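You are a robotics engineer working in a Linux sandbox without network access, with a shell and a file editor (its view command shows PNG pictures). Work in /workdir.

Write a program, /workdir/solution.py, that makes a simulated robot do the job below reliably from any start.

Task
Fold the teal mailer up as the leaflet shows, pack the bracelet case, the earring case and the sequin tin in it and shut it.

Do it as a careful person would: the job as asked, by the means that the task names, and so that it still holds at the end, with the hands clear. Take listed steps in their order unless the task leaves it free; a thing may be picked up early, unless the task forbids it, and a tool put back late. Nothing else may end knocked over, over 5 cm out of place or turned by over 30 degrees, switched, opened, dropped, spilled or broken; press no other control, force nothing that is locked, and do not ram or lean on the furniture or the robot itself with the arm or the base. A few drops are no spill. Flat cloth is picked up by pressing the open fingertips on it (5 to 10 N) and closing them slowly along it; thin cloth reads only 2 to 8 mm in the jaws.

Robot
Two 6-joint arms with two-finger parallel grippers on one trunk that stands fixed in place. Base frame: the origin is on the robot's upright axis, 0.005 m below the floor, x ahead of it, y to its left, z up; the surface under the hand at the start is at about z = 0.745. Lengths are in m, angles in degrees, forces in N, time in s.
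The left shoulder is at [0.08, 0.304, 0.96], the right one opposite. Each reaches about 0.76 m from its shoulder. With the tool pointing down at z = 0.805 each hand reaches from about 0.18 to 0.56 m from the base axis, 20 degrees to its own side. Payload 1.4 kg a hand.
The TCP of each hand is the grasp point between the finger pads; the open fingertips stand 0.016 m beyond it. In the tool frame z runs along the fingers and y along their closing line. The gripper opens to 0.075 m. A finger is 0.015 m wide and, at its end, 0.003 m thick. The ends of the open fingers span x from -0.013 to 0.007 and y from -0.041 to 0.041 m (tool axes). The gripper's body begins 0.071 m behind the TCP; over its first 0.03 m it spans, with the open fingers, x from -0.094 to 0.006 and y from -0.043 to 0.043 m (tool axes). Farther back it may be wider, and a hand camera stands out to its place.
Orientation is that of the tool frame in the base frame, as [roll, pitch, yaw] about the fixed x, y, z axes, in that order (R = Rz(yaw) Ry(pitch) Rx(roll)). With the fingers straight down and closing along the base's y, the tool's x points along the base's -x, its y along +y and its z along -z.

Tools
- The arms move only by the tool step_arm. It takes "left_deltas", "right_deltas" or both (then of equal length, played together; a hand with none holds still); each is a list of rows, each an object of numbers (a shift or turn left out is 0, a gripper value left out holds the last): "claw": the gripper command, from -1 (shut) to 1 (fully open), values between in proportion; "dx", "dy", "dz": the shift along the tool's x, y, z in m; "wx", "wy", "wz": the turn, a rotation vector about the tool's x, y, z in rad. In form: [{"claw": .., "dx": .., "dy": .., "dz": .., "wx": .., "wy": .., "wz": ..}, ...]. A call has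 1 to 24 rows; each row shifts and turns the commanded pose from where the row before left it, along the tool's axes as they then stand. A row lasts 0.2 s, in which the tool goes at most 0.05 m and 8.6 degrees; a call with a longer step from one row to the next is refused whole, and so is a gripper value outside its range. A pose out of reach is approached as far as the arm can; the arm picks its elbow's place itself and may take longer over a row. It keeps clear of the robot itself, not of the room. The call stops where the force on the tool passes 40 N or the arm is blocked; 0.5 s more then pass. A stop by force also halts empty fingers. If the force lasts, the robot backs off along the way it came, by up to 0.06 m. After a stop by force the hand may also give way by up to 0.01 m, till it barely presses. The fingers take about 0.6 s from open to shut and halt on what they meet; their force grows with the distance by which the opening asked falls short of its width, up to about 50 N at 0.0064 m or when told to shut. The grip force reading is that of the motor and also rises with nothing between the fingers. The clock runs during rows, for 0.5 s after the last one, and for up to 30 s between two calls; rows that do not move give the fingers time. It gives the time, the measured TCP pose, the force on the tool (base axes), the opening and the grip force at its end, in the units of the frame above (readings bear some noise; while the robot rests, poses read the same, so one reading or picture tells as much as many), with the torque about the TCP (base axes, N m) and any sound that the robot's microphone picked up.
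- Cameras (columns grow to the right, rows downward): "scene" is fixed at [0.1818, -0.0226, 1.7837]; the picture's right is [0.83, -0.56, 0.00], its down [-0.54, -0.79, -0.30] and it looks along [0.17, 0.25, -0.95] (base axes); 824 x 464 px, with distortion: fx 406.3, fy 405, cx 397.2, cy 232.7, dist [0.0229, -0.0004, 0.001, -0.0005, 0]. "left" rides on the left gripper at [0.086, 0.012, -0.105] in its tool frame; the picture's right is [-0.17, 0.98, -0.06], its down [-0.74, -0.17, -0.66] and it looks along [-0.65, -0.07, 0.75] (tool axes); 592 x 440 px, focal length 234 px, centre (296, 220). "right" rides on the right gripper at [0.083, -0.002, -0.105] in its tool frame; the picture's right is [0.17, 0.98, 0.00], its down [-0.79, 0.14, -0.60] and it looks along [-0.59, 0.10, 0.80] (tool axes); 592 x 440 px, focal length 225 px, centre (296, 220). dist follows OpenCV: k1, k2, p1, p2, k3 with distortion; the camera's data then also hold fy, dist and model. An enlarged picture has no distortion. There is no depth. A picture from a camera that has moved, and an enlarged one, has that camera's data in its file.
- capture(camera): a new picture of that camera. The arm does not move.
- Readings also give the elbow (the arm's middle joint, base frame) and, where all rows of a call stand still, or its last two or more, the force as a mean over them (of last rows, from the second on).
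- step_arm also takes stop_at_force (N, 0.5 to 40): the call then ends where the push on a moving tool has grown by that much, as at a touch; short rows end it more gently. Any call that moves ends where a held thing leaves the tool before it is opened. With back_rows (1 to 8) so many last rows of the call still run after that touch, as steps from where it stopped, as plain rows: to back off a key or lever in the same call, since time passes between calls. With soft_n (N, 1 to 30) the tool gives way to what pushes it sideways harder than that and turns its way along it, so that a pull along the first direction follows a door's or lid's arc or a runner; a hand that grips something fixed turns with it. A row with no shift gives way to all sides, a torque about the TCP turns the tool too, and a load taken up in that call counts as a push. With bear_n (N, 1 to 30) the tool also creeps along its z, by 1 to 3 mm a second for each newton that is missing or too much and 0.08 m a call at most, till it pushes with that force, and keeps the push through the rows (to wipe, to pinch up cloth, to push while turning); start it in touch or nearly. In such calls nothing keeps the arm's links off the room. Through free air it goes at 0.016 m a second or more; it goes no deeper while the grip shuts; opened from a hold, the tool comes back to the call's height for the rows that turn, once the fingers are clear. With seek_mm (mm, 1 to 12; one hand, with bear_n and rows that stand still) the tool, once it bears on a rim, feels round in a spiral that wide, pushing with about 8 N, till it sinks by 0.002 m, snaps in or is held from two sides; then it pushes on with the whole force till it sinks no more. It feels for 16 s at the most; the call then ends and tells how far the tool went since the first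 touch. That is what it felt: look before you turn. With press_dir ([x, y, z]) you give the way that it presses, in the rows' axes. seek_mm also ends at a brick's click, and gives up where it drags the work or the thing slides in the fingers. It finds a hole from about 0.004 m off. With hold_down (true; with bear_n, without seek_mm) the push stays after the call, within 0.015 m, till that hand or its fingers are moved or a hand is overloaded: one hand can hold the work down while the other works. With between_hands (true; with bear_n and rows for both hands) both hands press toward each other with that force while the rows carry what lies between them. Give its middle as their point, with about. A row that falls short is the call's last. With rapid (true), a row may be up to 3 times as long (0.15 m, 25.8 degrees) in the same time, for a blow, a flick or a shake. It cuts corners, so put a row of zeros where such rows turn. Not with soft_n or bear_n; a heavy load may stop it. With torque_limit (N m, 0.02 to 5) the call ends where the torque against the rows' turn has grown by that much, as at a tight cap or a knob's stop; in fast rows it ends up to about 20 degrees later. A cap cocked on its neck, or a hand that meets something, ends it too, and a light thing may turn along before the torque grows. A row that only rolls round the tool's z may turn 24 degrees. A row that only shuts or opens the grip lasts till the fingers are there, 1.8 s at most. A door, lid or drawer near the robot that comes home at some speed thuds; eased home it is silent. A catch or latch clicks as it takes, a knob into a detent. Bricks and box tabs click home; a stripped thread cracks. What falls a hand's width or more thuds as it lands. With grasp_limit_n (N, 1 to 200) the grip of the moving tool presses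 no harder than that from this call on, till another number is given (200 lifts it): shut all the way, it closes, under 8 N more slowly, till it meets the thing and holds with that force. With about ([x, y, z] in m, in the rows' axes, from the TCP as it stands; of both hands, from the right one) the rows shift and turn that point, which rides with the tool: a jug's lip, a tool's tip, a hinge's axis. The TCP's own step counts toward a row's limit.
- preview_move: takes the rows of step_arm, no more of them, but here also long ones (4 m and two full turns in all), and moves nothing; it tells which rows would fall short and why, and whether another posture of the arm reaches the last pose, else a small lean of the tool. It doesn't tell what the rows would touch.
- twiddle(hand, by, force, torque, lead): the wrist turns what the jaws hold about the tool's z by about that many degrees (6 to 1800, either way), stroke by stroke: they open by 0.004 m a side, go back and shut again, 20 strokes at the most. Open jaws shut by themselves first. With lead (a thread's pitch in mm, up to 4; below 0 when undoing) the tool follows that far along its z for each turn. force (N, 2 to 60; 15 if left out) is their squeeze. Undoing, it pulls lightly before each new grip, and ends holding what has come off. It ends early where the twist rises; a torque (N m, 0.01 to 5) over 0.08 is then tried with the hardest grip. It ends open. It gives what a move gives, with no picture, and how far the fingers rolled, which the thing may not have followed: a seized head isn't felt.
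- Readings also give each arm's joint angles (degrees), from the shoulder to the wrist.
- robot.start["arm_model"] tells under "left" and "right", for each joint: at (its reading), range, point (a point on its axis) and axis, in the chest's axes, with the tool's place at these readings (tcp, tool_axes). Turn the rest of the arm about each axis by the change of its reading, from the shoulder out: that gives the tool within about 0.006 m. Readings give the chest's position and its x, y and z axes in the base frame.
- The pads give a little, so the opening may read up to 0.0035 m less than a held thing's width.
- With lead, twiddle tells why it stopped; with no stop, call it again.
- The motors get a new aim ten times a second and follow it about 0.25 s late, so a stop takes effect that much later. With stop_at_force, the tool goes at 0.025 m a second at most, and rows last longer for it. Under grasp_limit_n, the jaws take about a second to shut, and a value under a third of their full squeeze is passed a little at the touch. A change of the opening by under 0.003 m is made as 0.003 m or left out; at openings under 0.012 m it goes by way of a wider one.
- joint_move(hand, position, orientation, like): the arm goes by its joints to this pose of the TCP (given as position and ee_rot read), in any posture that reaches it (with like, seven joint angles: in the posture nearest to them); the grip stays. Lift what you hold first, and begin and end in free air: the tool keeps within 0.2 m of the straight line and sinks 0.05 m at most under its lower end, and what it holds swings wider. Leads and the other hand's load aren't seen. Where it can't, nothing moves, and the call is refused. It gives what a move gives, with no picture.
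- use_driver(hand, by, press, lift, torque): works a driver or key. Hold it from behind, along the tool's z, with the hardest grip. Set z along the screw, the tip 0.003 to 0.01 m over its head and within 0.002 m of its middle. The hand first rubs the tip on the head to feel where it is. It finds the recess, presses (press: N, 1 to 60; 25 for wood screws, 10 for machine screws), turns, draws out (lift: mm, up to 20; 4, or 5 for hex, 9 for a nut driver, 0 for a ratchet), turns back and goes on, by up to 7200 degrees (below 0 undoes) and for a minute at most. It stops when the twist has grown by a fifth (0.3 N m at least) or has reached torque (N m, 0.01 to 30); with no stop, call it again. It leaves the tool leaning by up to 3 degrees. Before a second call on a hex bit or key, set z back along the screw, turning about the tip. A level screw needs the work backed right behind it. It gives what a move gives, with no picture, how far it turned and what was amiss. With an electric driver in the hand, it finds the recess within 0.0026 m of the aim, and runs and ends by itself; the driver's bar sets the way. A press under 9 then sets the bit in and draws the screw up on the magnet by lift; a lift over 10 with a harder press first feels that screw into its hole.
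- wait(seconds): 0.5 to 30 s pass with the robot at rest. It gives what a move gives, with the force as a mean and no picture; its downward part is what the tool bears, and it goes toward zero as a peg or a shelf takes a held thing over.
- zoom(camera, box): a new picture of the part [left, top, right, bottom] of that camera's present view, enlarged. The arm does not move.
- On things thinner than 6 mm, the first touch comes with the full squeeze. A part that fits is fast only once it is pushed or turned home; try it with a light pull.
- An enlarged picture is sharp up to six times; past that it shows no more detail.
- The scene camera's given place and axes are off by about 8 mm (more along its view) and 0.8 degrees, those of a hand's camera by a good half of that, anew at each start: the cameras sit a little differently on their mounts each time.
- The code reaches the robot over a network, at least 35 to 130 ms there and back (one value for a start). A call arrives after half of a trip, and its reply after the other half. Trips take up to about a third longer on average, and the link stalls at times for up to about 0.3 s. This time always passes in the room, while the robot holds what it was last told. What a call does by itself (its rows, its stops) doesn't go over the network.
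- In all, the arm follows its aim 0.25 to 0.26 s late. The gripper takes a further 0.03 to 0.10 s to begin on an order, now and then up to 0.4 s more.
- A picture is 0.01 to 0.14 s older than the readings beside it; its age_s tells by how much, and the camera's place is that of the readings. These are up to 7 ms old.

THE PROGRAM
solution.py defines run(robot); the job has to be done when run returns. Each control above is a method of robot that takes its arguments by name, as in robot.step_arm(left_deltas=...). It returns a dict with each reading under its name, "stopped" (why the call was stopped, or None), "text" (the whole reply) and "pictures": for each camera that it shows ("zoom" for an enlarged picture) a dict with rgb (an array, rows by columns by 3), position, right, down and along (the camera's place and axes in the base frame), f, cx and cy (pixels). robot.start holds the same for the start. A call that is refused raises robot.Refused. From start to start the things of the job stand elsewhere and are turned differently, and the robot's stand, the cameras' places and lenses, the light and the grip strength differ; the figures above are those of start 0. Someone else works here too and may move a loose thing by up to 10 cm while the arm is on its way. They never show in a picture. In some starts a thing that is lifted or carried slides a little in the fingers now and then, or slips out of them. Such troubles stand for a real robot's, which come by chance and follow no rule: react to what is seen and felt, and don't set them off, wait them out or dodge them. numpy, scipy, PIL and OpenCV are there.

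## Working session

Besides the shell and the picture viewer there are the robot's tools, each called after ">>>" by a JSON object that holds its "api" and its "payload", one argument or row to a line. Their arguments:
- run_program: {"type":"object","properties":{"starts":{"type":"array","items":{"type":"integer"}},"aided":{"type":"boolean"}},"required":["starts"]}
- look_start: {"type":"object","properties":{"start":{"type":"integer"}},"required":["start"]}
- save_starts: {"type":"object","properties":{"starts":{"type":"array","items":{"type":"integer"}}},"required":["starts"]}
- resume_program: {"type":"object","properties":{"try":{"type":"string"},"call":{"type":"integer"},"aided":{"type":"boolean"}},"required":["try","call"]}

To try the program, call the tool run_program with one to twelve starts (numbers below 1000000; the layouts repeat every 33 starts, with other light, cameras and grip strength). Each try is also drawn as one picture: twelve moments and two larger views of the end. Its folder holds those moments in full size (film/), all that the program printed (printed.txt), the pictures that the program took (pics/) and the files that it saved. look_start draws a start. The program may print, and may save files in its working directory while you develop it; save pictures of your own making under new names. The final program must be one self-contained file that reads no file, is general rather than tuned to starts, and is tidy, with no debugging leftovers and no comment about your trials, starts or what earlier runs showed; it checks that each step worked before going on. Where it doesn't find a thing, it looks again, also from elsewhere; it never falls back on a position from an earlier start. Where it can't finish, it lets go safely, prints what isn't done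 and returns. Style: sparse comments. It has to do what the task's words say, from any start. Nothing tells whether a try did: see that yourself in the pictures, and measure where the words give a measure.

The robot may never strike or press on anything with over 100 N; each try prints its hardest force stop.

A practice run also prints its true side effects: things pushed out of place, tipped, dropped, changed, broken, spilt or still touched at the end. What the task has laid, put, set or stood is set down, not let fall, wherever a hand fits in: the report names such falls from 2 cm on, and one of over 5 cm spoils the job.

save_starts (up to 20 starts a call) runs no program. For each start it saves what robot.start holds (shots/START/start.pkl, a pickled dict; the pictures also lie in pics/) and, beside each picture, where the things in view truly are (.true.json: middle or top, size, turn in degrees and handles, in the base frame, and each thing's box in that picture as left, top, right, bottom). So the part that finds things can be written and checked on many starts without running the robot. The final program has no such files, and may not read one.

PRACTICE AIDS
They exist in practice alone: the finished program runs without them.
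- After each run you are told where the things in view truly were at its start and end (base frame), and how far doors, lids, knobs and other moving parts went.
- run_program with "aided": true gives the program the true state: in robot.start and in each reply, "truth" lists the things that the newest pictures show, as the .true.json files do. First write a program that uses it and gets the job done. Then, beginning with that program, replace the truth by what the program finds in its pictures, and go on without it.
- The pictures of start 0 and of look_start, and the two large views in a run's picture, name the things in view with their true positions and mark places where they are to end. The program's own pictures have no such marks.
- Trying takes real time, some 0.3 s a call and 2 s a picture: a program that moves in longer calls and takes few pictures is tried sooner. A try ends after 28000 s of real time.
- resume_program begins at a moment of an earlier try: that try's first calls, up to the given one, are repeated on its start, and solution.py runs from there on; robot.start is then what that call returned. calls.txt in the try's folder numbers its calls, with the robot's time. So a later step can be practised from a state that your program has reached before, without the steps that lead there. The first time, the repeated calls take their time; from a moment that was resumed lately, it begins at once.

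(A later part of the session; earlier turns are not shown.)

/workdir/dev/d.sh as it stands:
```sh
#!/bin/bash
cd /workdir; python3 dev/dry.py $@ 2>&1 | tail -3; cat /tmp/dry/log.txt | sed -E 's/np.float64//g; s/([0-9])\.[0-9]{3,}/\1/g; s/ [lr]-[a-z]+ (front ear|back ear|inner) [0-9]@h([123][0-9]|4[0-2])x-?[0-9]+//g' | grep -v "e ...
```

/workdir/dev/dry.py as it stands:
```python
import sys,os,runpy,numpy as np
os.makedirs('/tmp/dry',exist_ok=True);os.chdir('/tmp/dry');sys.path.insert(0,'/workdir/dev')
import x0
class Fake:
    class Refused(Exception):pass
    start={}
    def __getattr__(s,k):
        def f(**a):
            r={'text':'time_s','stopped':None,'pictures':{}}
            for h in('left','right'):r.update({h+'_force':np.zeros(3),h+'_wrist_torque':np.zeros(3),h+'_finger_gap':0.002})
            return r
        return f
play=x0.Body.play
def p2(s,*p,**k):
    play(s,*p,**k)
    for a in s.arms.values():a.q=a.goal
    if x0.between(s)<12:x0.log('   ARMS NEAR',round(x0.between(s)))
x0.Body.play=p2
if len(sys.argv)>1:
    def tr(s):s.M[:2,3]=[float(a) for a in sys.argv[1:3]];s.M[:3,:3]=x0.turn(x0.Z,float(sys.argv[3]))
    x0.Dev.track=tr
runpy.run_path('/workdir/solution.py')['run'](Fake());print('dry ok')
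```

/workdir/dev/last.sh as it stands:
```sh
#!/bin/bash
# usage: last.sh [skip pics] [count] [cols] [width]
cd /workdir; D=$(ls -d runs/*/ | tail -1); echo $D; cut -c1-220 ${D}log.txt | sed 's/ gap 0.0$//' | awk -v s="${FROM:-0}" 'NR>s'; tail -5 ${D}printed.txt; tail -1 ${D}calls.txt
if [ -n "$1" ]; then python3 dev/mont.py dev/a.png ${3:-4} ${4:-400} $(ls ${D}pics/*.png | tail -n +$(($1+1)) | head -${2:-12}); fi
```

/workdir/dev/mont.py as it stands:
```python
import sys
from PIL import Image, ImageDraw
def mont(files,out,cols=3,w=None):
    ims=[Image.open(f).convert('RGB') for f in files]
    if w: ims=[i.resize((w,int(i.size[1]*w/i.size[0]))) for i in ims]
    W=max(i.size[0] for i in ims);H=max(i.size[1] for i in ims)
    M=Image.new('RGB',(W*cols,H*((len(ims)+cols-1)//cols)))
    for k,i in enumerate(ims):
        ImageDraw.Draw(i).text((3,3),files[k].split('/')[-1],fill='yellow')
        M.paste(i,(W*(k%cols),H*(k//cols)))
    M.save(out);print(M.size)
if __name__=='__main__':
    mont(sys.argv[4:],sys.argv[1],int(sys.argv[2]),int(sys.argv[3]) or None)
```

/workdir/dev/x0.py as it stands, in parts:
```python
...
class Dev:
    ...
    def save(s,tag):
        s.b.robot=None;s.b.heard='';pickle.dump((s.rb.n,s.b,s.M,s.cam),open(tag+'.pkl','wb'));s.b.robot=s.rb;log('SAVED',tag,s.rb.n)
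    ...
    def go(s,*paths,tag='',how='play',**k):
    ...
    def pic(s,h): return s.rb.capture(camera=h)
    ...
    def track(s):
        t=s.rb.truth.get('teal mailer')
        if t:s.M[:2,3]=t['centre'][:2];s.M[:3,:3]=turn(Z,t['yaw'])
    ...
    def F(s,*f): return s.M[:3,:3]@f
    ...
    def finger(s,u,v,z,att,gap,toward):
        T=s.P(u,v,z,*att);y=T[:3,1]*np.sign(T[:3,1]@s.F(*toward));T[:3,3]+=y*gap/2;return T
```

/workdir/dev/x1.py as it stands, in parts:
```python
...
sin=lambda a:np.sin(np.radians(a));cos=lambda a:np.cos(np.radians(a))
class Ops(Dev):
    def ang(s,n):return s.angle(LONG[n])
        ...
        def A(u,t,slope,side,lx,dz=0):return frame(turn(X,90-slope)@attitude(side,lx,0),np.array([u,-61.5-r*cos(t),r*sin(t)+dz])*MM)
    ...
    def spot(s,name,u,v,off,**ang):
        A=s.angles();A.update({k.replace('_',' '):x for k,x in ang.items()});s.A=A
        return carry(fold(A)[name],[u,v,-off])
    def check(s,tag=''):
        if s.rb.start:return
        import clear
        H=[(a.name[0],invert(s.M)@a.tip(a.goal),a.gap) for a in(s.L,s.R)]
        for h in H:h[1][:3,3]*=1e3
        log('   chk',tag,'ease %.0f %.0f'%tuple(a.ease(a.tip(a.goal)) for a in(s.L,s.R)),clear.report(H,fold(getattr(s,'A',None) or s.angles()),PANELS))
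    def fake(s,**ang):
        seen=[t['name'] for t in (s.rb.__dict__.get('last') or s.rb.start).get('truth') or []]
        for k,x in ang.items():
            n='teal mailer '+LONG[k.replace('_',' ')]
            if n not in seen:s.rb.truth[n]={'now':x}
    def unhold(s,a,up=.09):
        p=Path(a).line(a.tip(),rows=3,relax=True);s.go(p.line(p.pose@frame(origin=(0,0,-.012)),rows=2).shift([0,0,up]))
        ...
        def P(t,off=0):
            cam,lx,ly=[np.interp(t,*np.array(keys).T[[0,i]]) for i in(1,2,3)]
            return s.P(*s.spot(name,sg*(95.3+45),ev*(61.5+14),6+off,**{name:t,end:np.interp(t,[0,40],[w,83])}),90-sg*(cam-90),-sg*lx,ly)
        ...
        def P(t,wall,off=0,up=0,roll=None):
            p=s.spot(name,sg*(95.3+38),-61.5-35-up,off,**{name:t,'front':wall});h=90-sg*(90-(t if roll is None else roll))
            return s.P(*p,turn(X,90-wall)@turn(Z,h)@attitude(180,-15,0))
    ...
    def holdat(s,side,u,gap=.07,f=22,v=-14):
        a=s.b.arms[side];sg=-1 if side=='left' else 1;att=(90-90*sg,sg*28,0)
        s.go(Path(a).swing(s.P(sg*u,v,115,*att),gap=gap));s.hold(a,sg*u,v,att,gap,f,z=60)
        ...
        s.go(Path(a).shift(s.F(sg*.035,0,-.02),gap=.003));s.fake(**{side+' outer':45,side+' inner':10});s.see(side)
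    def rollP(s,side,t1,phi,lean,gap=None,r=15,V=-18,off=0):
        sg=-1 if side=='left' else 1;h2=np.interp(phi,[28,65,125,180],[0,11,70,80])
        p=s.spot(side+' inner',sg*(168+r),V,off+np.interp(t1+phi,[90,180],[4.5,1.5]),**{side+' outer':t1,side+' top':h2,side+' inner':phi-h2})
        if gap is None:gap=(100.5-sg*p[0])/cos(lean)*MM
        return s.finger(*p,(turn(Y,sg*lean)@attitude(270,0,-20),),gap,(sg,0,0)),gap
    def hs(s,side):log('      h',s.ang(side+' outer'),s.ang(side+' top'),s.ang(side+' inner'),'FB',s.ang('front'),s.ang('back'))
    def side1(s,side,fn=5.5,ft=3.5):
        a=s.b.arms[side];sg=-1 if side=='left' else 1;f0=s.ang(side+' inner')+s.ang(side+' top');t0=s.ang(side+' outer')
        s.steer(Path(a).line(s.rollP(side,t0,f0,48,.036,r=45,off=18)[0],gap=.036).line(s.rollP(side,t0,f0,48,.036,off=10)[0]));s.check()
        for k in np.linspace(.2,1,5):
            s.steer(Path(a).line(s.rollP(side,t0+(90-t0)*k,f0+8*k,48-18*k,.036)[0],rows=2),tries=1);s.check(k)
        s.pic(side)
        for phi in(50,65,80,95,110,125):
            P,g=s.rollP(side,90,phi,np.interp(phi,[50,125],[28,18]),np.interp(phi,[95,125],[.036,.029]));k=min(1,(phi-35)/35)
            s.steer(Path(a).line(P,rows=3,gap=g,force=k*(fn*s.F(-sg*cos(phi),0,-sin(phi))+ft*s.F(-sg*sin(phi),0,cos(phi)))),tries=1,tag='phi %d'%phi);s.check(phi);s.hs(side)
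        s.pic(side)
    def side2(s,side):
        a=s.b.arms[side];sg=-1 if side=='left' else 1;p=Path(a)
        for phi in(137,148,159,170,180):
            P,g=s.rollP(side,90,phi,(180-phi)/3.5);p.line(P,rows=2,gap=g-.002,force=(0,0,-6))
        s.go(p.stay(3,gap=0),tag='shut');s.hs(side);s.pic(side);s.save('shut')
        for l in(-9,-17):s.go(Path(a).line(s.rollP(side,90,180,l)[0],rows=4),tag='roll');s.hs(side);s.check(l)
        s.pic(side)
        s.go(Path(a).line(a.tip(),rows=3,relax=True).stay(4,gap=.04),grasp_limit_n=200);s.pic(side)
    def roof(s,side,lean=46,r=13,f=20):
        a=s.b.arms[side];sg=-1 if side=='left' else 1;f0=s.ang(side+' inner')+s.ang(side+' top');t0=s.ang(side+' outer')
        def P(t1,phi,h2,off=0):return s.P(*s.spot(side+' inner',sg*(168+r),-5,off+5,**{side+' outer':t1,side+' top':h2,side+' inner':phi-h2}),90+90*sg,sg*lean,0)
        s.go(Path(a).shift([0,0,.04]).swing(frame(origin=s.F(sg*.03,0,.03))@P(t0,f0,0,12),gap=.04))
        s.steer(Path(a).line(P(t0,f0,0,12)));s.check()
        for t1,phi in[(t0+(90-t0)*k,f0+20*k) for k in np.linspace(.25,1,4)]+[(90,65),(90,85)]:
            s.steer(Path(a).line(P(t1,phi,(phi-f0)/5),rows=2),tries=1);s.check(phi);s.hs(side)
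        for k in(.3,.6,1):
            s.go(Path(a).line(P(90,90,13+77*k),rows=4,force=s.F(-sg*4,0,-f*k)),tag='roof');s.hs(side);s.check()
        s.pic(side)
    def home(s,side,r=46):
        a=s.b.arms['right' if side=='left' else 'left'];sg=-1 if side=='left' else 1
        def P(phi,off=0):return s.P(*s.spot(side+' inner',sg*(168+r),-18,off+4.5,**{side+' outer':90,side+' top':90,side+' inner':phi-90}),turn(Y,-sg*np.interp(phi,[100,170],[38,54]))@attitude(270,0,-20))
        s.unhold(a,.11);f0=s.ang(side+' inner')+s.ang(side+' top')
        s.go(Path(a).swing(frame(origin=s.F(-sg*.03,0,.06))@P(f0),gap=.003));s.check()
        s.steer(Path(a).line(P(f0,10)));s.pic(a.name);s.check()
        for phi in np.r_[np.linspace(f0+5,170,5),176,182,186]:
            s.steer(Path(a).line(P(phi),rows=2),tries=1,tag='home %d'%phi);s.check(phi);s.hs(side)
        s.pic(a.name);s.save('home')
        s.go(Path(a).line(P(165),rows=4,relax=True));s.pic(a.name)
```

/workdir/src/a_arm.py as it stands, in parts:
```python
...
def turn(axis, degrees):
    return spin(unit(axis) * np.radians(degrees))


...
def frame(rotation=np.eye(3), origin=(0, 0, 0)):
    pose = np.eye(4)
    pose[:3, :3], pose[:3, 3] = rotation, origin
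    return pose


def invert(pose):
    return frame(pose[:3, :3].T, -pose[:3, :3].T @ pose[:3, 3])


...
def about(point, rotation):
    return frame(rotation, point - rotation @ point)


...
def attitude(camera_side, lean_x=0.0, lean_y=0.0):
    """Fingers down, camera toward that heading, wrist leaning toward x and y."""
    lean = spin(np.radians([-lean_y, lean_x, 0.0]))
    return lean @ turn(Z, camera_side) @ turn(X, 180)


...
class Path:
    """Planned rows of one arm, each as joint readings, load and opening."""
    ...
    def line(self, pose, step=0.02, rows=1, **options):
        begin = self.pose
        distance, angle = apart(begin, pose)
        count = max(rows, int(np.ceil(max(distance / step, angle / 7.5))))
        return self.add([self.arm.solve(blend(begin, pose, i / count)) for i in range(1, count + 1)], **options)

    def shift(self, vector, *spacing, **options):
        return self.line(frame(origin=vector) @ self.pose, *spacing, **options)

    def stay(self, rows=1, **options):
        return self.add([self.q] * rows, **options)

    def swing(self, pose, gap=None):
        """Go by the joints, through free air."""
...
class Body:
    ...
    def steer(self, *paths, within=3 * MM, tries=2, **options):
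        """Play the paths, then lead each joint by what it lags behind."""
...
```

View /workdir/dev/a.png

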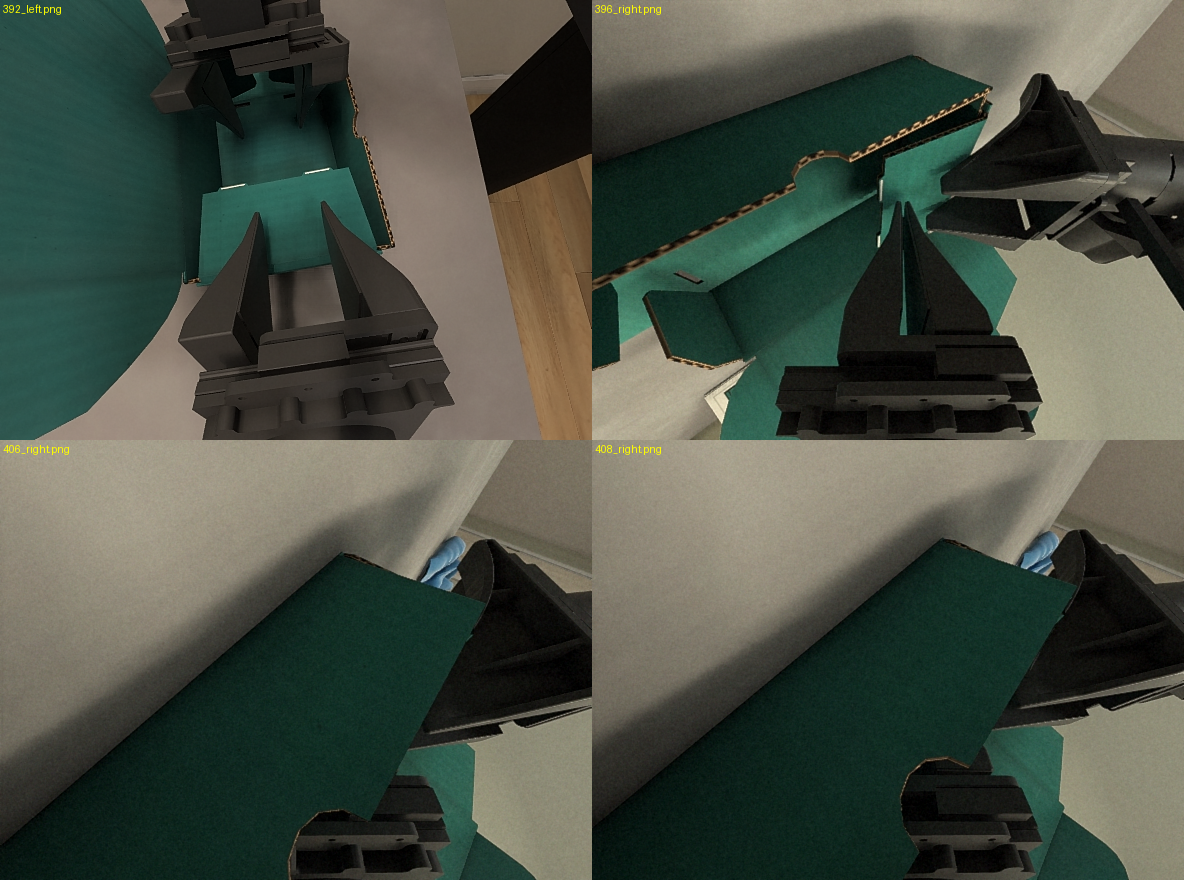

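```bash
cd /workdir
python3 - <<'E'
s=open('/workdir/dev/x1.py').read()
s=s.replace("def home(s,side,r=46):","def home(s,side,r=39):").replace("**{side+' outer':90,side+' top':90,side+' inner':phi-90}),turn(Y,-sg*np","**{side+' outer':90,side+' top':75,side+' inner':phi-75}),turn(Y,-sg*np")
s=s.replace("""        for phi in np.r_[np.linspace(f0+5,170,5),176,182,186]:
            s.steer(Path(a).line(P(phi),rows=2),tries=1,tag='home %d'%phi);s.check(phi);s.hs(side)
""","""        for phi,f in[(p,3) for p in np.linspace(f0+5,170,5)]+[(180,5),(180,8),(180,11)]:
            s.go(Path(a).line(P(phi),rows=3,force=f*s.F(-sg*cos(phi),0,-sin(phi))),tag='home %d'%phi);s.check(phi);s.hs(side)
""")
s=s.replace("s.go(Path(a).line(P(165),rows=4,relax=True));s.pic(a.name)","s.go(Path(a).line(P(140),rows=5,relax=True));s.pic(side)")
open('/workdir/dev/x1.py','w').write(s)
E
cat > solution.py <<'E'
import sys;sys.path.insert(0,'/workdir/dev')
from x1 import *
def run(robot):
    s=d=Ops(robot,'062_start12/roof.pkl');L,R,F=d.L,d.R,d.F
    d.fake(front=81,tuck=17,left_inner=45,left_top=58,left_outer=90,right_inner=11,back=81,lid=-8,left_back_ear=85,right_back_ear=85,left_front_ear=85,right_front_ear=81)
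    d.go(Path(L).stay(3,force=F(3,0,-26)))
    d.home('left')
E
dev/d.sh | grep -v '  h '
```

```text
dry ok
   chk  ease 29 59 hands 19
   ARMS NEAR 10
   ARMS NEAR 5
   ARMS NEAR 2
   chk 170.0 ease 29 51 hands 17
   ARMS NEAR 1
   chk 180 ease 29 50 hands 12
   ARMS NEAR 1
   chk 180 ease 29 50 hands 12
   ARMS NEAR 1
   chk 180 ease 29 50 hands 12
SAVED home 350
   ARMS NEAR 9
```

>>> {"api": "resume_program", "payload": {
  "try": "062_start12",
  "call": 336,
  "aided": true
}}

```text
start 12: the program ran to its end; ended at 524 s after 17 calls; force stops 0; side effects: mailer left roll is still touched; picture: runs/063_start12/film.png
truly, at the start (base frame, m): teal mailer middle [0.4, 0.095, 0.742], turned -98.0 degrees; bracelet case middle [0.498, -0.207, 0.758], turned 96.0 degrees; teal mailer inside top [0.404, 0.094, 0.744], turned -98.0 degrees; earring case middle [0.388, -0.193, 0.758], turned 134.0 degrees; sequin tin middle [0.317, -0.218, 0.758], turned -92.0 degrees; teal mailer front wall middle [0.308, 0.107, 0.742], turned to 0.0 degrees (shut 90.0, open 0.0); teal mailer left front ear middle [0.326, 0.228, 0.742], turned to -0.0 degrees (shut 90.0, open 0.0); teal mailer right front ear middle [0.293, -0.014, 0.742], turned to -0.0 degrees (shut 90.0, open 0.0); teal mailer left outer wall middle [0.418, 0.223, 0.742], turned to 0.0 degrees (shut 90.0, open 0.0); teal mailer right outer wall middle [0.383, -0.034, 0.742], turned to 0.0 degrees (shut 90.0, open 0.0); teal mailer back wall middle [0.492, 0.082, 0.742], turned to -0.0 degrees (shut 90.0, open 0.0); teal mailer left wall top middle [0.422, 0.258, 0.742], turned to 0.0 degrees (shut 90.0, open 0.0); teal mailer right wall top middle [0.378, -0.069, 0.742],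 turned to 0.0 degrees (shut 90.0, open 0.0); teal mailer right inner wall middle [0.373, -0.103, 0.742], turned to 0.0 degrees (shut 90.0, open 0.0); order board middle [0.418, -0.208, 0.745], turned -89.0 degrees; teal mailer left inner wall middle [0.427, 0.292, 0.742], turned to 0.0 degrees (shut 90.0, open 0.0)
truly, at the end (base frame, m): teal mailer middle [0.432, 0.114, 0.742], turned -85.0 degrees; bracelet case middle [0.498, -0.207, 0.758], turned 96.0 degrees; earring case middle [0.388, -0.193, 0.758], turned 134.0 degrees; teal mailer left wall top middle [0.424, 0.21, 0.806], turned to 83.5 degrees (shut 90.0, open 0.0); teal mailer left inner wall middle [0.425, 0.199, 0.776], turned to 83.6 degrees (shut 90.0, open 0.0); teal mailer left front ear middle [0.387, 0.206, 0.775], turned to 89.4 degrees (shut 90.0, open 0.0); teal mailer left outer wall middle [0.424, 0.213, 0.774], turned to 88.9 degrees (shut 90.0, open 0.0); teal mailer front wall middle [0.367, 0.109, 0.773], turned to 83.8 degrees (shut 90.0, open 0.0); teal mailer left back ear middle [0.461, 0.212, 0.775], turned to 89.4 degrees (shut 90.0, open 0.0); teal mailer back wall middle [0.497, 0.12, 0.774], turned to 83.8 degrees (shut 90.0, open 0.0); teal mailer left lid wing middle [0.506, 0.231, 0.864], turned to 0.2 degrees (shut 90.0, open 0.0); teal mailer lid middle [0.515, 0.121, 0.863], turned to -8.7 degrees (shut 90.0, open 0.0); teal mailer right front ear middle [0.402, 0.011, 0.775], turned to 77.7 degrees (shut 90.0, open 0.0); teal mailer right back ear middle [0.478, 0.019, 0.775], turned to 81.2 degrees (shut 90.0, open 0.0); teal mailer tuck flap middle [0.529, 0.122, 0.948], turned to 18.6 degrees (shut 90.0, open 0.0); teal mailer right outer wall middle [0.443,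 -0.015, 0.742], turned to 0.0 degrees (shut 90.0, open 0.0)
truly, parts that move: teal mailer front wall turns from 90 (shut) to 0 (open) degrees: 0 at the start, 0 to 83.8 on the way, 83.8 at the end; teal mailer left front ear turns from 90 (shut) to 0 (open) degrees: -0 at the start, -0 to 95.5 on the way, 89.4 at the end; teal mailer right front ear turns from 90 (shut) to 0 (open) degrees: -0 at the start, -0 to 77.7 on the way, 77.7 at the end; teal mailer left outer wall turns from 90 (shut) to 0 (open) degrees: 0 at the start, 0 to 91.2 on the way, 88.9 at the end; teal mailer right outer wall turns from 90 (shut) to 0 (open) degrees: 0 at the start, 0 to 0 on the way, 0 at the end; teal mailer back wall turns from 90 (shut) to 0 (open) degrees: -0 at the start, -0 to 83.8 on the way, 83.8 at the end; teal mailer left wall top turns from 90 (shut) to 0 (open) degrees: 0 at the start, -1.5 to 83.5 on the way, 83.5 at the end; teal mailer right wall top turns from 90 (shut) to 0 (open) degrees: 0 at the start, 0 to 0.3 on the way, 0.3 at the end
```

```bash
cd /workdir && dev/last.sh
```

```text
runs/063_start12/
  #342 432,113,742 y-85 B=82 F=82 L=-9 Lbe=91 Lfe=91 Li=37 Lo=88 Lt=78 Rbe=81 Rfe=78
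#343 home 112 r at-54,-18,54 err4,-7,-11 F0,1,3 g 2.2 0.0
      h 88.3 77.9 44.0 FB 82.3 82.3
#344 home 126 r at-58,-18,45 err5,-7,-10 F1,-2,3 g 2.2 0.0
      h 88.3 78.1 52.8 FB 82.5 82.5
#345 home 141 r at-64,-18,37 err5,-8,-8 F2,-1,4 g 2.2 0.1
      h 88.3 78.7 61.2 FB 82.7 82.7
#346 home 155 r at-71,-18,31 err6,-8,-6 F2,-1,2 g 2.2 0.1
      h 88.3 79.9 69.0 FB 82.9 82.9
#347 home 170 r at-80,-18,27 err4,-6,-3 F7,-5,3 g 2.2 0.1
      h 88.7 81.5 80.1 FB 83.2 83.2
#348 home 180 r at-87,-18,26 err4,-0,1 F13,-7,5 g 2.0 0.2
      h 89.0 82.7 84.6 FB 83.5 83.5
#349 home 180 r at-87,-18,26 err3,-0,1 F8,0,2 g 1.8 0.1
      h 89.0 82.7 84.6 FB 83.6 83.6
#350 home 180 r at-87,-18,26 err2,-0,2 F15,-2,2 g 1.8 0.1
      h 89.0 82.8 84.6 FB 83.7 83.7
  #351 432,114,742 y-85 B=84 F=84 L=-9 Lbe=89 Lfe=89 Li=85 Lo=89 Lt=83 Rbe=81 Rfe=78
SAVED home 351
  #353 432,114,742 y-85 B=84 F=84 L=-9 Lbe=89 Lfe=89 Li=84 Lo=89 Lt=84 Rfe=78 T=19
353 524.3 s capture
```

```bash
cd /workdir
cat > solution.py <<'E'
import sys;sys.path.insert(0,'/workdir/dev')
from x1 import *
def run(robot):
    s=d=Ops(robot,'063_start12/home.pkl');L,R,F=d.L,d.R,d.F
    d.go(Path(R).stay(3,force=F(-6,0,0)),tag='r');s.pic('left')
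    for f in(14,9,6,4,2,10,20):
        d.go(Path(L).stay(4,force=F(3,0,-f)).stay(4),Path(R).stay(),tag='roof %d'%f);s.hs('left')
    s.pic('left')
    s.go(Path(R).shift(F(.03,0,.03),rows=5,relax=True).shift(F(.06,0,.08)));s.hs('left')
    s.unhold(L,.04);s.pic('left');s.pic('right')
E
```

```text
(no output)
```

>>> {"api": "resume_program", "payload": {
  "try": "063_start12",
  "call": 351,
  "aided": true
}}

```text
start 12: the program ran to its end; ended at 545 s after 14 calls; force stops 0; side effects: none; picture: runs/064_start12/film.png
truly, at the start (base frame, m): teal mailer middle [0.4, 0.095, 0.742], turned -98.0 degrees; bracelet case middle [0.498, -0.207, 0.758], turned 96.0 degrees; teal mailer inside top [0.404, 0.094, 0.744], turned -98.0 degrees; earring case middle [0.388, -0.193, 0.758], turned 134.0 degrees; sequin tin middle [0.317, -0.218, 0.758], turned -92.0 degrees; teal mailer front wall middle [0.308, 0.107, 0.742], turned to 0.0 degrees (shut 90.0, open 0.0); teal mailer left front ear middle [0.326, 0.228, 0.742], turned to -0.0 degrees (shut 90.0, open 0.0); teal mailer right front ear middle [0.293, -0.014, 0.742], turned to -0.0 degrees (shut 90.0, open 0.0); teal mailer left outer wall middle [0.418, 0.223, 0.742], turned to 0.0 degrees (shut 90.0, open 0.0); teal mailer right outer wall middle [0.383, -0.034, 0.742], turned to 0.0 degrees (shut 90.0, open 0.0); teal mailer back wall middle [0.492, 0.082, 0.742], turned to -0.0 degrees (shut 90.0, open 0.0); teal mailer left wall top middle [0.422, 0.258, 0.742], turned to 0.0 degrees (shut 90.0, open 0.0); teal mailer right wall top middle [0.378, -0.069, 0.742], turned to 0.0 degrees (shut 90.0, open 0.0); teal mailer right inner wall middle [0.373, -0.103, 0.742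], turned to 0.0 degrees (shut 90.0, open 0.0); order board middle [0.418, -0.208, 0.745], turned -89.0 degrees; teal mailer left inner wall middle [0.427, 0.292, 0.742], turned to 0.0 degrees (shut 90.0, open 0.0)
truly, at the end (base frame, m): teal mailer middle [0.42, 0.13, 0.742], turned -94.0 degrees; bracelet case middle [0.498, -0.207, 0.758], turned 96.0 degrees; teal mailer inside top [0.424, 0.13, 0.744], turned -94.0 degrees; sequin tin middle [0.317, -0.218, 0.758], turned -92.0 degrees; teal mailer left inner wall middle [0.427, 0.239, 0.812], turned to 49.7 degrees (shut 90.0, open 0.0); teal mailer left lid wing middle [0.51, 0.235, 0.864], turned to 0.2 degrees (shut 90.0, open 0.0); teal mailer lid middle [0.503, 0.124, 0.863], turned to -9.0 degrees (shut 90.0, open 0.0); teal mailer left wall top middle [0.429, 0.267, 0.794], turned to 52.0 degrees (shut 90.0, open 0.0); teal mailer left front ear middle [0.389, 0.231, 0.775], turned to 82.4 degrees (shut 90.0, open 0.0); teal mailer left back ear middle [0.464, 0.226, 0.775], turned to 82.4 degrees (shut 90.0, open 0.0); teal mailer left outer wall middle [0.428, 0.248, 0.767], turned to 50.4 degrees (shut 90.0, open 0.0); teal mailer right lid wing middle [0.495, 0.014, 0.864], turned to 0.1 degrees (shut 90.0, open 0.0); teal mailer tuck flap middle [0.516, 0.124, 0.949], turned to 18.6 degrees (shut 90.0, open 0.0); teal mailer front wall middle [0.356, 0.134, 0.773], turned to 84.4 degrees (shut 90.0, open 0.0); teal mailer right front ear middle [0.376, 0.032, 0.775], turned to 77.7 degrees (shut 90.0, open 0.0); teal mailer right back ear middle [0.451, 0.028, 0.775], turned to 81.2 degrees (shut 90.0, open 0.0)
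truly, parts that move: teal mailer front wall turns from 90 (shut) to 0 (open) degrees: 0 at the start, 0 to 84.4 on the way, 84.4 at the end; teal mailer left front ear turns from 90 (shut) to 0 (open) degrees: -0 at the start, -0 to 91.9 on the way, 82.4 at the end; teal mailer right front ear turns from 90 (shut) to 0 (open) degrees: -0 at the start, -0 to 77.7 on the way, 77.7 at the end; teal mailer left outer wall turns from 90 (shut) to 0 (open) degrees: 0 at the start, 0 to 90.5 on the way, 50.4 at the end; teal mailer right outer wall turns from 90 (shut) to 0 (open) degrees: 0 at the start, 0 to 0 on the way, -0 at the end; teal mailer back wall turns from 90 (shut) to 0 (open) degrees: -0 at the start, -0 to 84.4 on the way, 84.4 at the end; teal mailer left wall top turns from 90 (shut) to 0 (open) degrees: 0 at the start, 0 to 90.2 on the way, 52 at the end; teal mailer right wall top turns from 90 (shut) to 0 (open) degrees: 0 at the start, 0 to 0.3 on the way, 0.3 at the end
```

```bash
cd /workdir && dev/last.sh; python3 dev/mont.py dev/a.png 2 592 $(ls $(ls -d runs/*/ | tail -1)pics/*.png | tail -2)
```

```text
runs/064_start12/
#352 r r at-87,-18,26 err4,1,1 F8,-1,3 g 2.0 0.1
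  #353 432,114,742 y-85 B=84 F=84 L=-9 Lbe=89 Lfe=89 Li=85 Lo=89 Lt=83 Rfe=78 T=19
#354 roof 14 l at-78,-5,68 err13,-7,-3 F-1,-1,13 g 39.8 0.2
#354 roof 14 r at-87,-18,26 err4,1,1 F9,-2,3 g 2.0 0.0
      h 89.0 82.7 84.7 FB 83.7 83.7
#355 roof 9 l at-78,-5,68 err12,-6,-3 F-1,2,10 g 39.8 0.1
#355 roof 9 r at-87,-18,26 err3,0,1 F8,-1,3 g 2.0 0.1
      h 89.0 82.6 84.7 FB 83.7 83.7
#356 roof 6 l at-78,-5,68 err13,-6,-2 F-2,1,7 g 39.8 0.1
#356 roof 6 r at-87,-18,26 err3,0,1 F8,-1,3 g 2.0 0.0
      h 89.0 82.6 84.7 FB 83.7 83.7
#357 roof 4 l at-78,-5,68 err11,-5,-1 F-3,-0,6 g 39.8 0.0
#357 roof 4 r at-87,-18,26 err-1,-3,3 F7,-1,2 g 2.0 0.1
      h 89.0 82.6 84.7 FB 83.7 83.7
#358 roof 2 l at-78,-5,68 err12,-7,1 F0,-3,3 g 39.8 0.0
#358 roof 2 r at-87,-18,26 err-11,-13,6 F3,-2,1 g 2.2 0.1
      h 88.5 81.2 75.5 FB 83.7 83.7
#359 roof 10 l at-78,-5,68 err11,-7,-2 F-0,0,10 g 40.0 0.3
#359 roof 10 r at-87,-18,26 err-11,-13,6 F5,-2,0 g 2.0 0.0
      h 88.6 82.4 74.0 FB 83.8 83.7
#360 roof 20 l at-78,-5,68 err11,-7,-4 F1,1,18 g 40.0 1.1
#360 roof 20 r at-87,-18,26 err-10,-13,5 F5,-2,-0 g 2.0 0.0
      h 88.7 87.2 68.5 FB 84.0 84.0
  #361 421,131,742 y-94 B=84 F=84 L=-9 Lbe=89 Li=68 Lo=89 Lt=87 Rfe=78 T=19
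      h 88.6 90.2 49.6 FB 84.4 84.4
  #364 420,130,742 y-94 B=84 F=84 L=-9 Li=50 Lo=50 Lt=52 Rbe=81 Rfe=78 T=19
  #365 420,130,742 y-94 F=84 L=-9 Lbe=82 Lfe=82 Li=50 Lo=50 Lt=52 Rfe=78 T=19
365 544.5 s capture
(1184, 440)
```

```bash
cd /workdir
python3 - <<'E'
s=open('/workdir/dev/x1.py').read()
i=s.index("    def rollP(");j=s.index("    def roof(");k=s.index("    def home(")
s=s[:i]+s[j:k]+'''    def hs(s,side):log('      h',s.ang(side+' outer'),s.ang(side+' top'),s.ang(side+' inner'),'FB',s.ang('front'),s.ang('back'))
    def rollP(s,side,t1,phi,lean,r=34,V=-18,off=0):
        sg=-1 if side=='left' else 1;h2=np.interp(phi,[80,150,165,180],[45,85,85,62])
        p=s.spot(side+' inner',sg*(168+r),V,off+1.5,**{side+' outer':90,side+' top':h2,side+' inner':phi-h2});s.A[side+' outer']=t1
        gap=(100.5-sg*p[0])/cos(lean)*MM
        return s.M@about(sg*.0982*X,turn(Y,sg*(90-t1)))@invert(s.M)@s.finger(*p,(turn(Y,sg*lean)@attitude(270,0,-20),),gap,(sg,0,0)),gap
    def side1(s,side):
        a=s.b.arms[side];sg=-1 if side=='left' else 1;f0=s.ang(side+' inner')+s.ang(side+' top');t0=s.ang(side+' outer')
        P,g=s.rollP(side,t0-6,105,4)
        s.go(Path(a).swing(P@frame(origin=(0,0,-.05)),gap=g+.006));s.steer(Path(a).line(P@frame(origin=(0,0,-.02))));s.check();s.pic(side)
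        s.go(Path(a).line(P,.007));s.check()
        for t in np.linspace(t0+8,90,4):
            P,g=s.rollP(side,t,np.interp(t,[t0,90],[108,120]),np.interp(t,[t0,90],[4,10]));s.steer(Path(a).line(P,rows=2,gap=g),tries=1,tag='up');s.hs(side);s.check(t)
        s.pic(side)
    def side2(s,side):
        a=s.b.arms[side];sg=-1 if side=='left' else 1;p=Path(a)
        for phi in(130,140,150,160,170,180):
            P,g=s.rollP(side,90,phi,(180-phi)/6);p.line(P,rows=2,gap=g-.002,force=(0,0,-4))
        s.go(p.stay(3,gap=0),tag='shut',grasp_limit_n=25);s.hs(side);s.pic(side);s.save('shut')
        s.go(Path(a).line(a.tip(),rows=3,relax=True).stay(4,gap=.016),grasp_limit_n=200);s.hs(side)
        s.go(Path(a).stay(4,gap=.04));s.pic(side)
'''
open('/workdir/dev/x1.py','w').write(s)
E
cat > solution.py <<'E'
import sys;sys.path.insert(0,'/workdir/dev')
from x1 import *
def run(robot):
    s=d=Ops(robot,'062_start12/roof.pkl');L,R,F=d.L,d.R,d.F
    d.fake(front=81,tuck=17,left_inner=45,left_top=58,left_outer=90,right_inner=11,back=81,lid=-8,left_back_ear=85,right_back_ear=85,left_front_ear=85,right_front_ear=81)
    for i in range(3):d.go(Path(L).stay(3,force=F(4,0,-28)).stay(5));s.hs('left')
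    s.go(Path(L).line(L.tip(),rows=4,relax=True).shift(F(-.01,0,.02),rows=3).shift(F(-.07,0,0),rows=5).shift(F(-.01,0,.03)));s.pic('left')
    d.fake(left_inner=40,left_top=48,left_outer=50);d.save('roofed')
    d.side1('left');d.side2('left')
E
dev/d.sh | grep -v '  h '
```

```text
dry ok
SAVED roofed 341
SAVED shut 352
```

>>> {"api": "resume_program", "payload": {
  "try": "062_start12",
  "call": 336,
  "aided": true
}}

```text
start 12: the program ran to its end; ended at 531 s after 19 calls; force stops 0; side effects: mailer is still touched; mailer left inner is still touched; picture: runs/065_start12/film.png
truly, at the start (base frame, m): teal mailer middle [0.4, 0.095, 0.742], turned -98.0 degrees; bracelet case middle [0.498, -0.207, 0.758], turned 96.0 degrees; teal mailer inside top [0.404, 0.094, 0.744], turned -98.0 degrees; earring case middle [0.388, -0.193, 0.758], turned 134.0 degrees; sequin tin middle [0.317, -0.218, 0.758], turned -92.0 degrees; teal mailer front wall middle [0.308, 0.107, 0.742], turned to 0.0 degrees (shut 90.0, open 0.0); teal mailer left front ear middle [0.326, 0.228, 0.742], turned to -0.0 degrees (shut 90.0, open 0.0); teal mailer right front ear middle [0.293, -0.014, 0.742], turned to -0.0 degrees (shut 90.0, open 0.0); teal mailer left outer wall middle [0.418, 0.223, 0.742], turned to 0.0 degrees (shut 90.0, open 0.0); teal mailer right outer wall middle [0.383, -0.034, 0.742], turned to 0.0 degrees (shut 90.0, open 0.0); teal mailer back wall middle [0.492, 0.082, 0.742], turned to -0.0 degrees (shut 90.0, open 0.0); teal mailer left wall top middle [0.422, 0.258, 0.742], turned to 0.0 degrees (shut 90.0, open 0.0); teal mailer right wall top middle [0.378, -0.069, 0.742], turned to 0.0 degrees (shut 90.0,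 open 0.0); teal mailer right inner wall middle [0.373, -0.103, 0.742], turned to 0.0 degrees (shut 90.0, open 0.0); order board middle [0.418, -0.208, 0.745], turned -89.0 degrees; teal mailer left inner wall middle [0.427, 0.292, 0.742], turned to 0.0 degrees (shut 90.0, open 0.0)
truly, at the end (base frame, m): teal mailer middle [0.432, 0.114, 0.742], turned -85.0 degrees; bracelet case middle [0.498, -0.207, 0.758], turned 96.0 degrees; earring case middle [0.388, -0.193, 0.758], turned 134.0 degrees; sequin tin middle [0.317, -0.218, 0.758], turned -92.0 degrees; teal mailer left front ear middle [0.386, 0.205, 0.775], turned to 89.2 degrees (shut 90.0, open 0.0); teal mailer left inner wall middle [0.425, 0.192, 0.781], turned to 90.1 degrees (shut 90.0, open 0.0); teal mailer left outer wall middle [0.424, 0.212, 0.774], turned to 88.1 degrees (shut 90.0, open 0.0); teal mailer left wall top middle [0.424, 0.21, 0.807], turned to 62.6 degrees (shut 90.0, open 0.0); teal mailer right back ear middle [0.479, 0.018, 0.775], turned to 81.2 degrees (shut 90.0, open 0.0); teal mailer right front ear middle [0.403, 0.01, 0.775], turned to 77.7 degrees (shut 90.0, open 0.0); teal mailer right outer wall middle [0.443, -0.016, 0.742], turned to 0.0 degrees (shut 90.0, open 0.0); teal mailer back wall middle [0.497, 0.119, 0.774], turned to 83.0 degrees (shut 90.0, open 0.0); teal mailer front wall middle [0.367, 0.108, 0.773], turned to 83.0 degrees (shut 90.0, open 0.0); teal mailer right wall top middle [0.446, -0.051, 0.742], turned to 0.3 degrees (shut 90.0, open 0.0); teal mailer left lid wing middle [0.508, 0.231, 0.863], turned to 0.2 degrees (shut 90.0, open 0.0); teal mailer right inner wall middle [0.449, -0.084, 0.748], turned to 10.9 degrees (shut 90.0, open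 0.0)
truly, parts that move: teal mailer front wall turns from 90 (shut) to 0 (open) degrees: 0 at the start, 0 to 83 on the way, 83 at the end; teal mailer left front ear turns from 90 (shut) to 0 (open) degrees: -0 at the start, -0 to 91.9 on the way, 89.2 at the end; teal mailer right front ear turns from 90 (shut) to 0 (open) degrees: -0 at the start, -0 to 77.7 on the way, 77.7 at the end; teal mailer left outer wall turns from 90 (shut) to 0 (open) degrees: 0 at the start, 0 to 90.5 on the way, 88.1 at the end; teal mailer right outer wall turns from 90 (shut) to 0 (open) degrees: 0 at the start, 0 to 0 on the way, 0 at the end; teal mailer back wall turns from 90 (shut) to 0 (open) degrees: -0 at the start, -0 to 83 on the way, 83 at the end; teal mailer left wall top turns from 90 (shut) to 0 (open) degrees: 0 at the start, 0 to 74.9 on the way, 62.6 at the end; teal mailer right wall top turns from 90 (shut) to 0 (open) degrees: 0 at the start, 0 to 0.3 on the way, 0.3 at the end
```

```bash
cd /workdir && dev/last.sh; python3 dev/mont.py dev/a.png 2 592 $(ls $(ls -d runs/*/ | tail -1)pics/*.png | tail -4)
```

```text
runs/065_start12/
      h 88.9 66.6 38.1 FB 80.9 81.2
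      h 88.6 71.2 38.1 FB 81.3 81.5
      h 88.4 74.9 38.1 FB 81.7 81.9
  #341 432,113,742 y-85 B=82 F=82 Lfe=81 Li=38 Lo=47 Lt=41 Rbe=81 Rfe=78
SAVED roofed 341
  #344 432,113,742 y-85 B=82 F=82 Lbe=82 Lfe=81 Li=38 Lo=47 Lt=41 Rbe=81 Rfe=78
#346 up l at-115,-18,54 err-0,-1,1 F-1,0,1 g 41.0 0.0
      h 61.5 57.1 49.9 FB 80.8 81.5
#347 up l at-102,-18,54 err2,0,2 F0,-1,-2 g 41.0 0.5
      h 74.3 58.7 50.4 FB 80.7 81.4
#348 up l at-91,-18,51 err1,3,4 F-1,-1,0 g 41.0 0.0
      h 82.7 60.0 51.8 FB 82.2 81.4
#349 up l at-81,-18,46 err-2,4,-1 F-1,-3,1 g 38.2 0.6
      h 88.1 66.3 59.7 FB 82.2 81.8
  #350 432,113,742 y-85 B=82 F=82 Lbe=89 Lfe=89 Li=60 Lo=88 Lt=66 Rbe=81 Rfe=78
#351 shut l at-96,-18,32 err-0,-0,-3 F-2,-4,5 g 9.0 18.8
      h 90.0 69.2 110.8 FB 82.7 82.7
  #352 432,113,742 y-85 B=83 F=83 Lbe=90 Lfe=90 Li=111 Lo=90 Lt=69 Rbe=81 Rfe=78
SAVED shut 352
      h 89.3 66.8 102.7 FB 83.0 83.0
  #355 432,114,742 y-85 B=83 F=83 Lbe=89 Lfe=89 Li=90 Lo=88 Lt=63 Rbe=81 Rfe=78
355 531.2 s capture
(1184, 880)
```

View /workdir/dev/a.png

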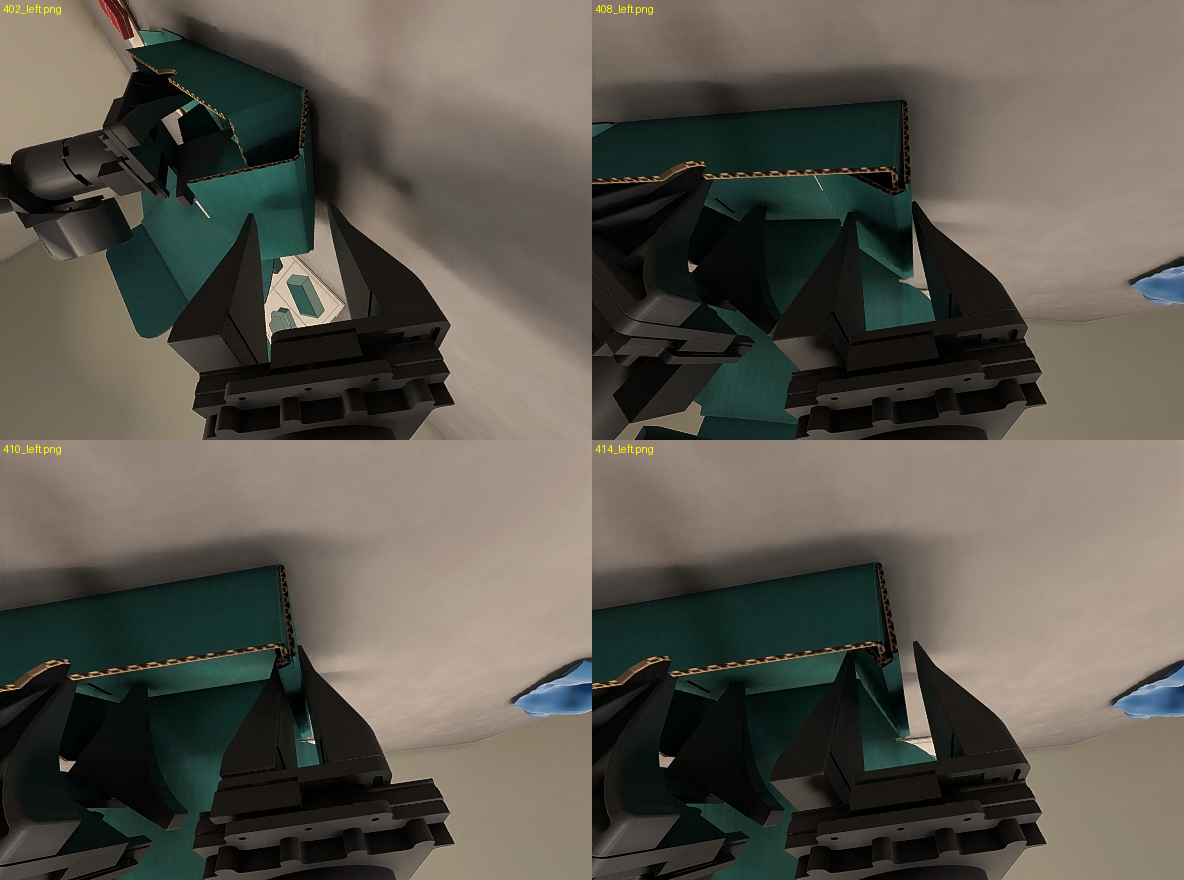

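```bash
cd /workdir
cat > solution.py <<'E'
import sys;sys.path.insert(0,'/workdir/dev')
from x1 import *
def run(robot):
    s=d=Ops(robot,'063_start12/home.pkl',365);L,R,F=d.L,d.R,d.F
    d.fake(front=84,tuck=17,left_inner=50,left_top=52,left_outer=50,right_inner=11,back=84,lid=-8,left_back_ear=85,right_back_ear=85,left_front_ear=85,right_front_ear=81)
    if not robot.start:s.go(Path(R).shift(F(.09,0,.11),relax=True),Path(L).shift([0,0,.05],relax=True))
    s.track();s.go(Path(L).shift(F(-.08,0,0)))
    s.holdat('right',45,.06,v=-2)
    d.side1('left');d.side2('left')
E
dev/d.sh .42 .13 -94| grep -v '  h '
```

```text
dry ok
   chk  ease 35 54 r-front 7@h66x8
   chk 58.0 ease 49 54 r-front 7@h66x8
   chk 68 ease 48 54 r-front 7@h66x8
   chk 79 ease 47 54 r-front 7@h66x8
   chk 90.0 ease 48 54 r-front 7@h66x8
SAVED shut 380
```

>>> {"api": "resume_program", "payload": {
  "try": "064_start12",
  "call": 365,
  "aided": true
}}

```text
start 12: the program ran to its end; ended at 583 s after 19 calls; force stops 0; side effects: mailer is still touched; mailer left side is still touched; mailer left inner is still touched; picture: runs/066_start12/film.png
truly, at the start (base frame, m): teal mailer middle [0.4, 0.095, 0.742], turned -98.0 degrees; bracelet case middle [0.498, -0.207, 0.758], turned 96.0 degrees; teal mailer inside top [0.404, 0.094, 0.744], turned -98.0 degrees; earring case middle [0.388, -0.193, 0.758], turned 134.0 degrees; sequin tin middle [0.317, -0.218, 0.758], turned -92.0 degrees; teal mailer front wall middle [0.308, 0.107, 0.742], turned to 0.0 degrees (shut 90.0, open 0.0); teal mailer left front ear middle [0.326, 0.228, 0.742], turned to -0.0 degrees (shut 90.0, open 0.0); teal mailer right front ear middle [0.293, -0.014, 0.742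], turned to -0.0 degrees (shut 90.0, open 0.0); teal mailer left outer wall middle [0.418, 0.223, 0.742], turned to 0.0 degrees (shut 90.0, open 0.0); teal mailer right outer wall middle [0.383, -0.034, 0.742], turned to 0.0 degrees (shut 90.0, open 0.0); teal mailer back wall middle [0.492, 0.082, 0.742], turned to -0.0 degrees (shut 90.0, open 0.0); teal mailer left wall top middle [0.422, 0.258, 0.742], turned to 0.0 degrees (shut 90.0, open 0.0); teal mailer right wall top middle [0.378, -0.069, 0.742], turned to 0.0 degrees (shut 90.0, open 0.0); teal mailer right inner wall middle [0.373, -0.103, 0.742], turned to 0.0 degrees (shut 90.0, open 0.0); order board middle [0.418, -0.208, 0.745], turned -89.0 degrees; teal mailer left inner wall middle [0.427, 0.292, 0.742], turned to 0.0 degrees (shut 90.0, open 0.0)
truly, at the end (base frame, m): teal mailer middle [0.42, 0.13, 0.742], turned -94.0 degrees; bracelet case middle [0.498, -0.207, 0.758], turned 96.0 degrees; teal mailer inside top [0.424, 0.129, 0.744], turned -94.0 degrees; sequin tin middle [0.317, -0.218, 0.758], turned -92.0 degrees; teal mailer left wall top middle [0.427, 0.234, 0.808], turned to 22.6 degrees (shut 90.0, open 0.0); teal mailer left inner wall middle [0.425, 0.205, 0.799], turned to 96.5 degrees (shut 90.0, open 0.0); teal mailer left front ear middle [0.392, 0.227, 0.773], turned to 88.9 degrees (shut 90.0, open 0.0); teal mailer left outer wall middle [0.427, 0.232, 0.774], turned to 83.2 degrees (shut 90.0, open 0.0); teal mailer right back ear middle [0.45, 0.028, 0.774], turned to 81.2 degrees (shut 90.0, open 0.0); teal mailer right front ear middle [0.378, 0.032, 0.773], turned to 77.7 degrees (shut 90.0, open 0.0); teal mailer left back ear middle [0.463, 0.223, 0.774],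 turned to 88.7 degrees (shut 90.0, open 0.0); teal mailer right outer wall middle [0.412, 0.0, 0.742], turned to 0.0 degrees (shut 90.0, open 0.0); teal mailer back wall middle [0.484, 0.126, 0.774], turned to 86.3 degrees (shut 90.0, open 0.0); teal mailer front wall middle [0.358, 0.134, 0.773], turned to 87.9 degrees (shut 90.0, open 0.0); teal mailer right wall top middle [0.409, -0.035, 0.742], turned to 0.3 degrees (shut 90.0, open 0.0); teal mailer left lid wing middle [0.506, 0.235, 0.864], turned to 0.2 degrees (shut 90.0, open 0.0)
truly, parts that move: teal mailer front wall turns from 90 (shut) to 0 (open) degrees: 0 at the start, 0 to 91.9 on the way, 87.9 at the end; teal mailer left front ear turns from 90 (shut) to 0 (open) degrees: -0 at the start, -0 to 128.5 on the way, 88.9 at the end; teal mailer right front ear turns from 90 (shut) to 0 (open) degrees: -0 at the start, -0 to 77.7 on the way, 77.7 at the end; teal mailer left outer wall turns from 90 (shut) to 0 (open) degrees: 0 at the start, 0 to 90.4 on the way, 83.2 at the end; teal mailer right outer wall turns from 90 (shut) to 0 (open) degrees: 0 at the start, 0 to 0 on the way, 0 at the end; teal mailer back wall turns from 90 (shut) to 0 (open) degrees: -0 at the start, -0 to 86.4 on the way, 86.3 at the end; teal mailer left wall top turns from 90 (shut) to 0 (open) degrees: 0 at the start, -2.8 to 90.2 on the way, 22.6 at the end; teal mailer right wall top turns from 90 (shut) to 0 (open) degrees: 0 at the start, 0 to 0.3 on the way, 0.3 at the end
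```

```bash
cd /workdir && dev/last.sh; python3 dev/mont.py dev/a.png 2 592 $(ls $(ls -d runs/*/ | tail -1)pics/*.png | tail -2)
```

```text
runs/066_start12/
#370 hold r at45,-2,2 err2,-3,-3 F3,-2,26 g 60.0 0.0
  #373 420,130,742 y-94 B=84 F=84 Lbe=82 Lfe=82 Li=50 Lo=50 Lt=52 Rbe=81 Rfe=78
#375 up l at-111,-18,55 err-1,0,-1 F-4,4,-2 g 41.2 0.4
      h 56.6 60.0 54.9 FB 83.9 83.9
#376 up l at-100,-18,54 err-2,1,2 F-3,2,1 g 41.2 1.4
      h 67.1 58.8 54.9 FB 84.2 84.2
#377 up l at-90,-18,51 err0,1,4 F-2,3,5 g 41.4 2.0
      h 79.1 57.9 54.9 FB 89.6 86.4
#378 up l at-81,-18,46 err-6,2,11 F-6,-6,12 g 38.8 3.0
      h 82.3 52.2 61.1 FB 91.8 86.4
  #379 420,130,742 y-94 B=86 F=92 Lbe=89 Lfe=128 Li=61 Lo=82 Lt=52 Rbe=81 Rfe=78
#380 shut l at-96,-18,32 err12,0,20 F-3,-10,28 g 31.8 21.1
      h 90.1 -2.8 118.0 FB 91.9 86.4
  #381 420,130,742 y-94 B=86 F=92 Lbe=90 Lfe=122 Li=118 Lo=90 Lt=-3 Rbe=81 Rfe=78
SAVED shut 381
      h 90.4 25.7 119.8 FB 90.7 86.3
  #384 420,130,742 y-94 B=86 F=88 Lbe=89 Lfe=89 Li=96 Lo=83 Lt=23 Rbe=81 Rfe=78
384 582.5 s capture
(1184, 440)
```

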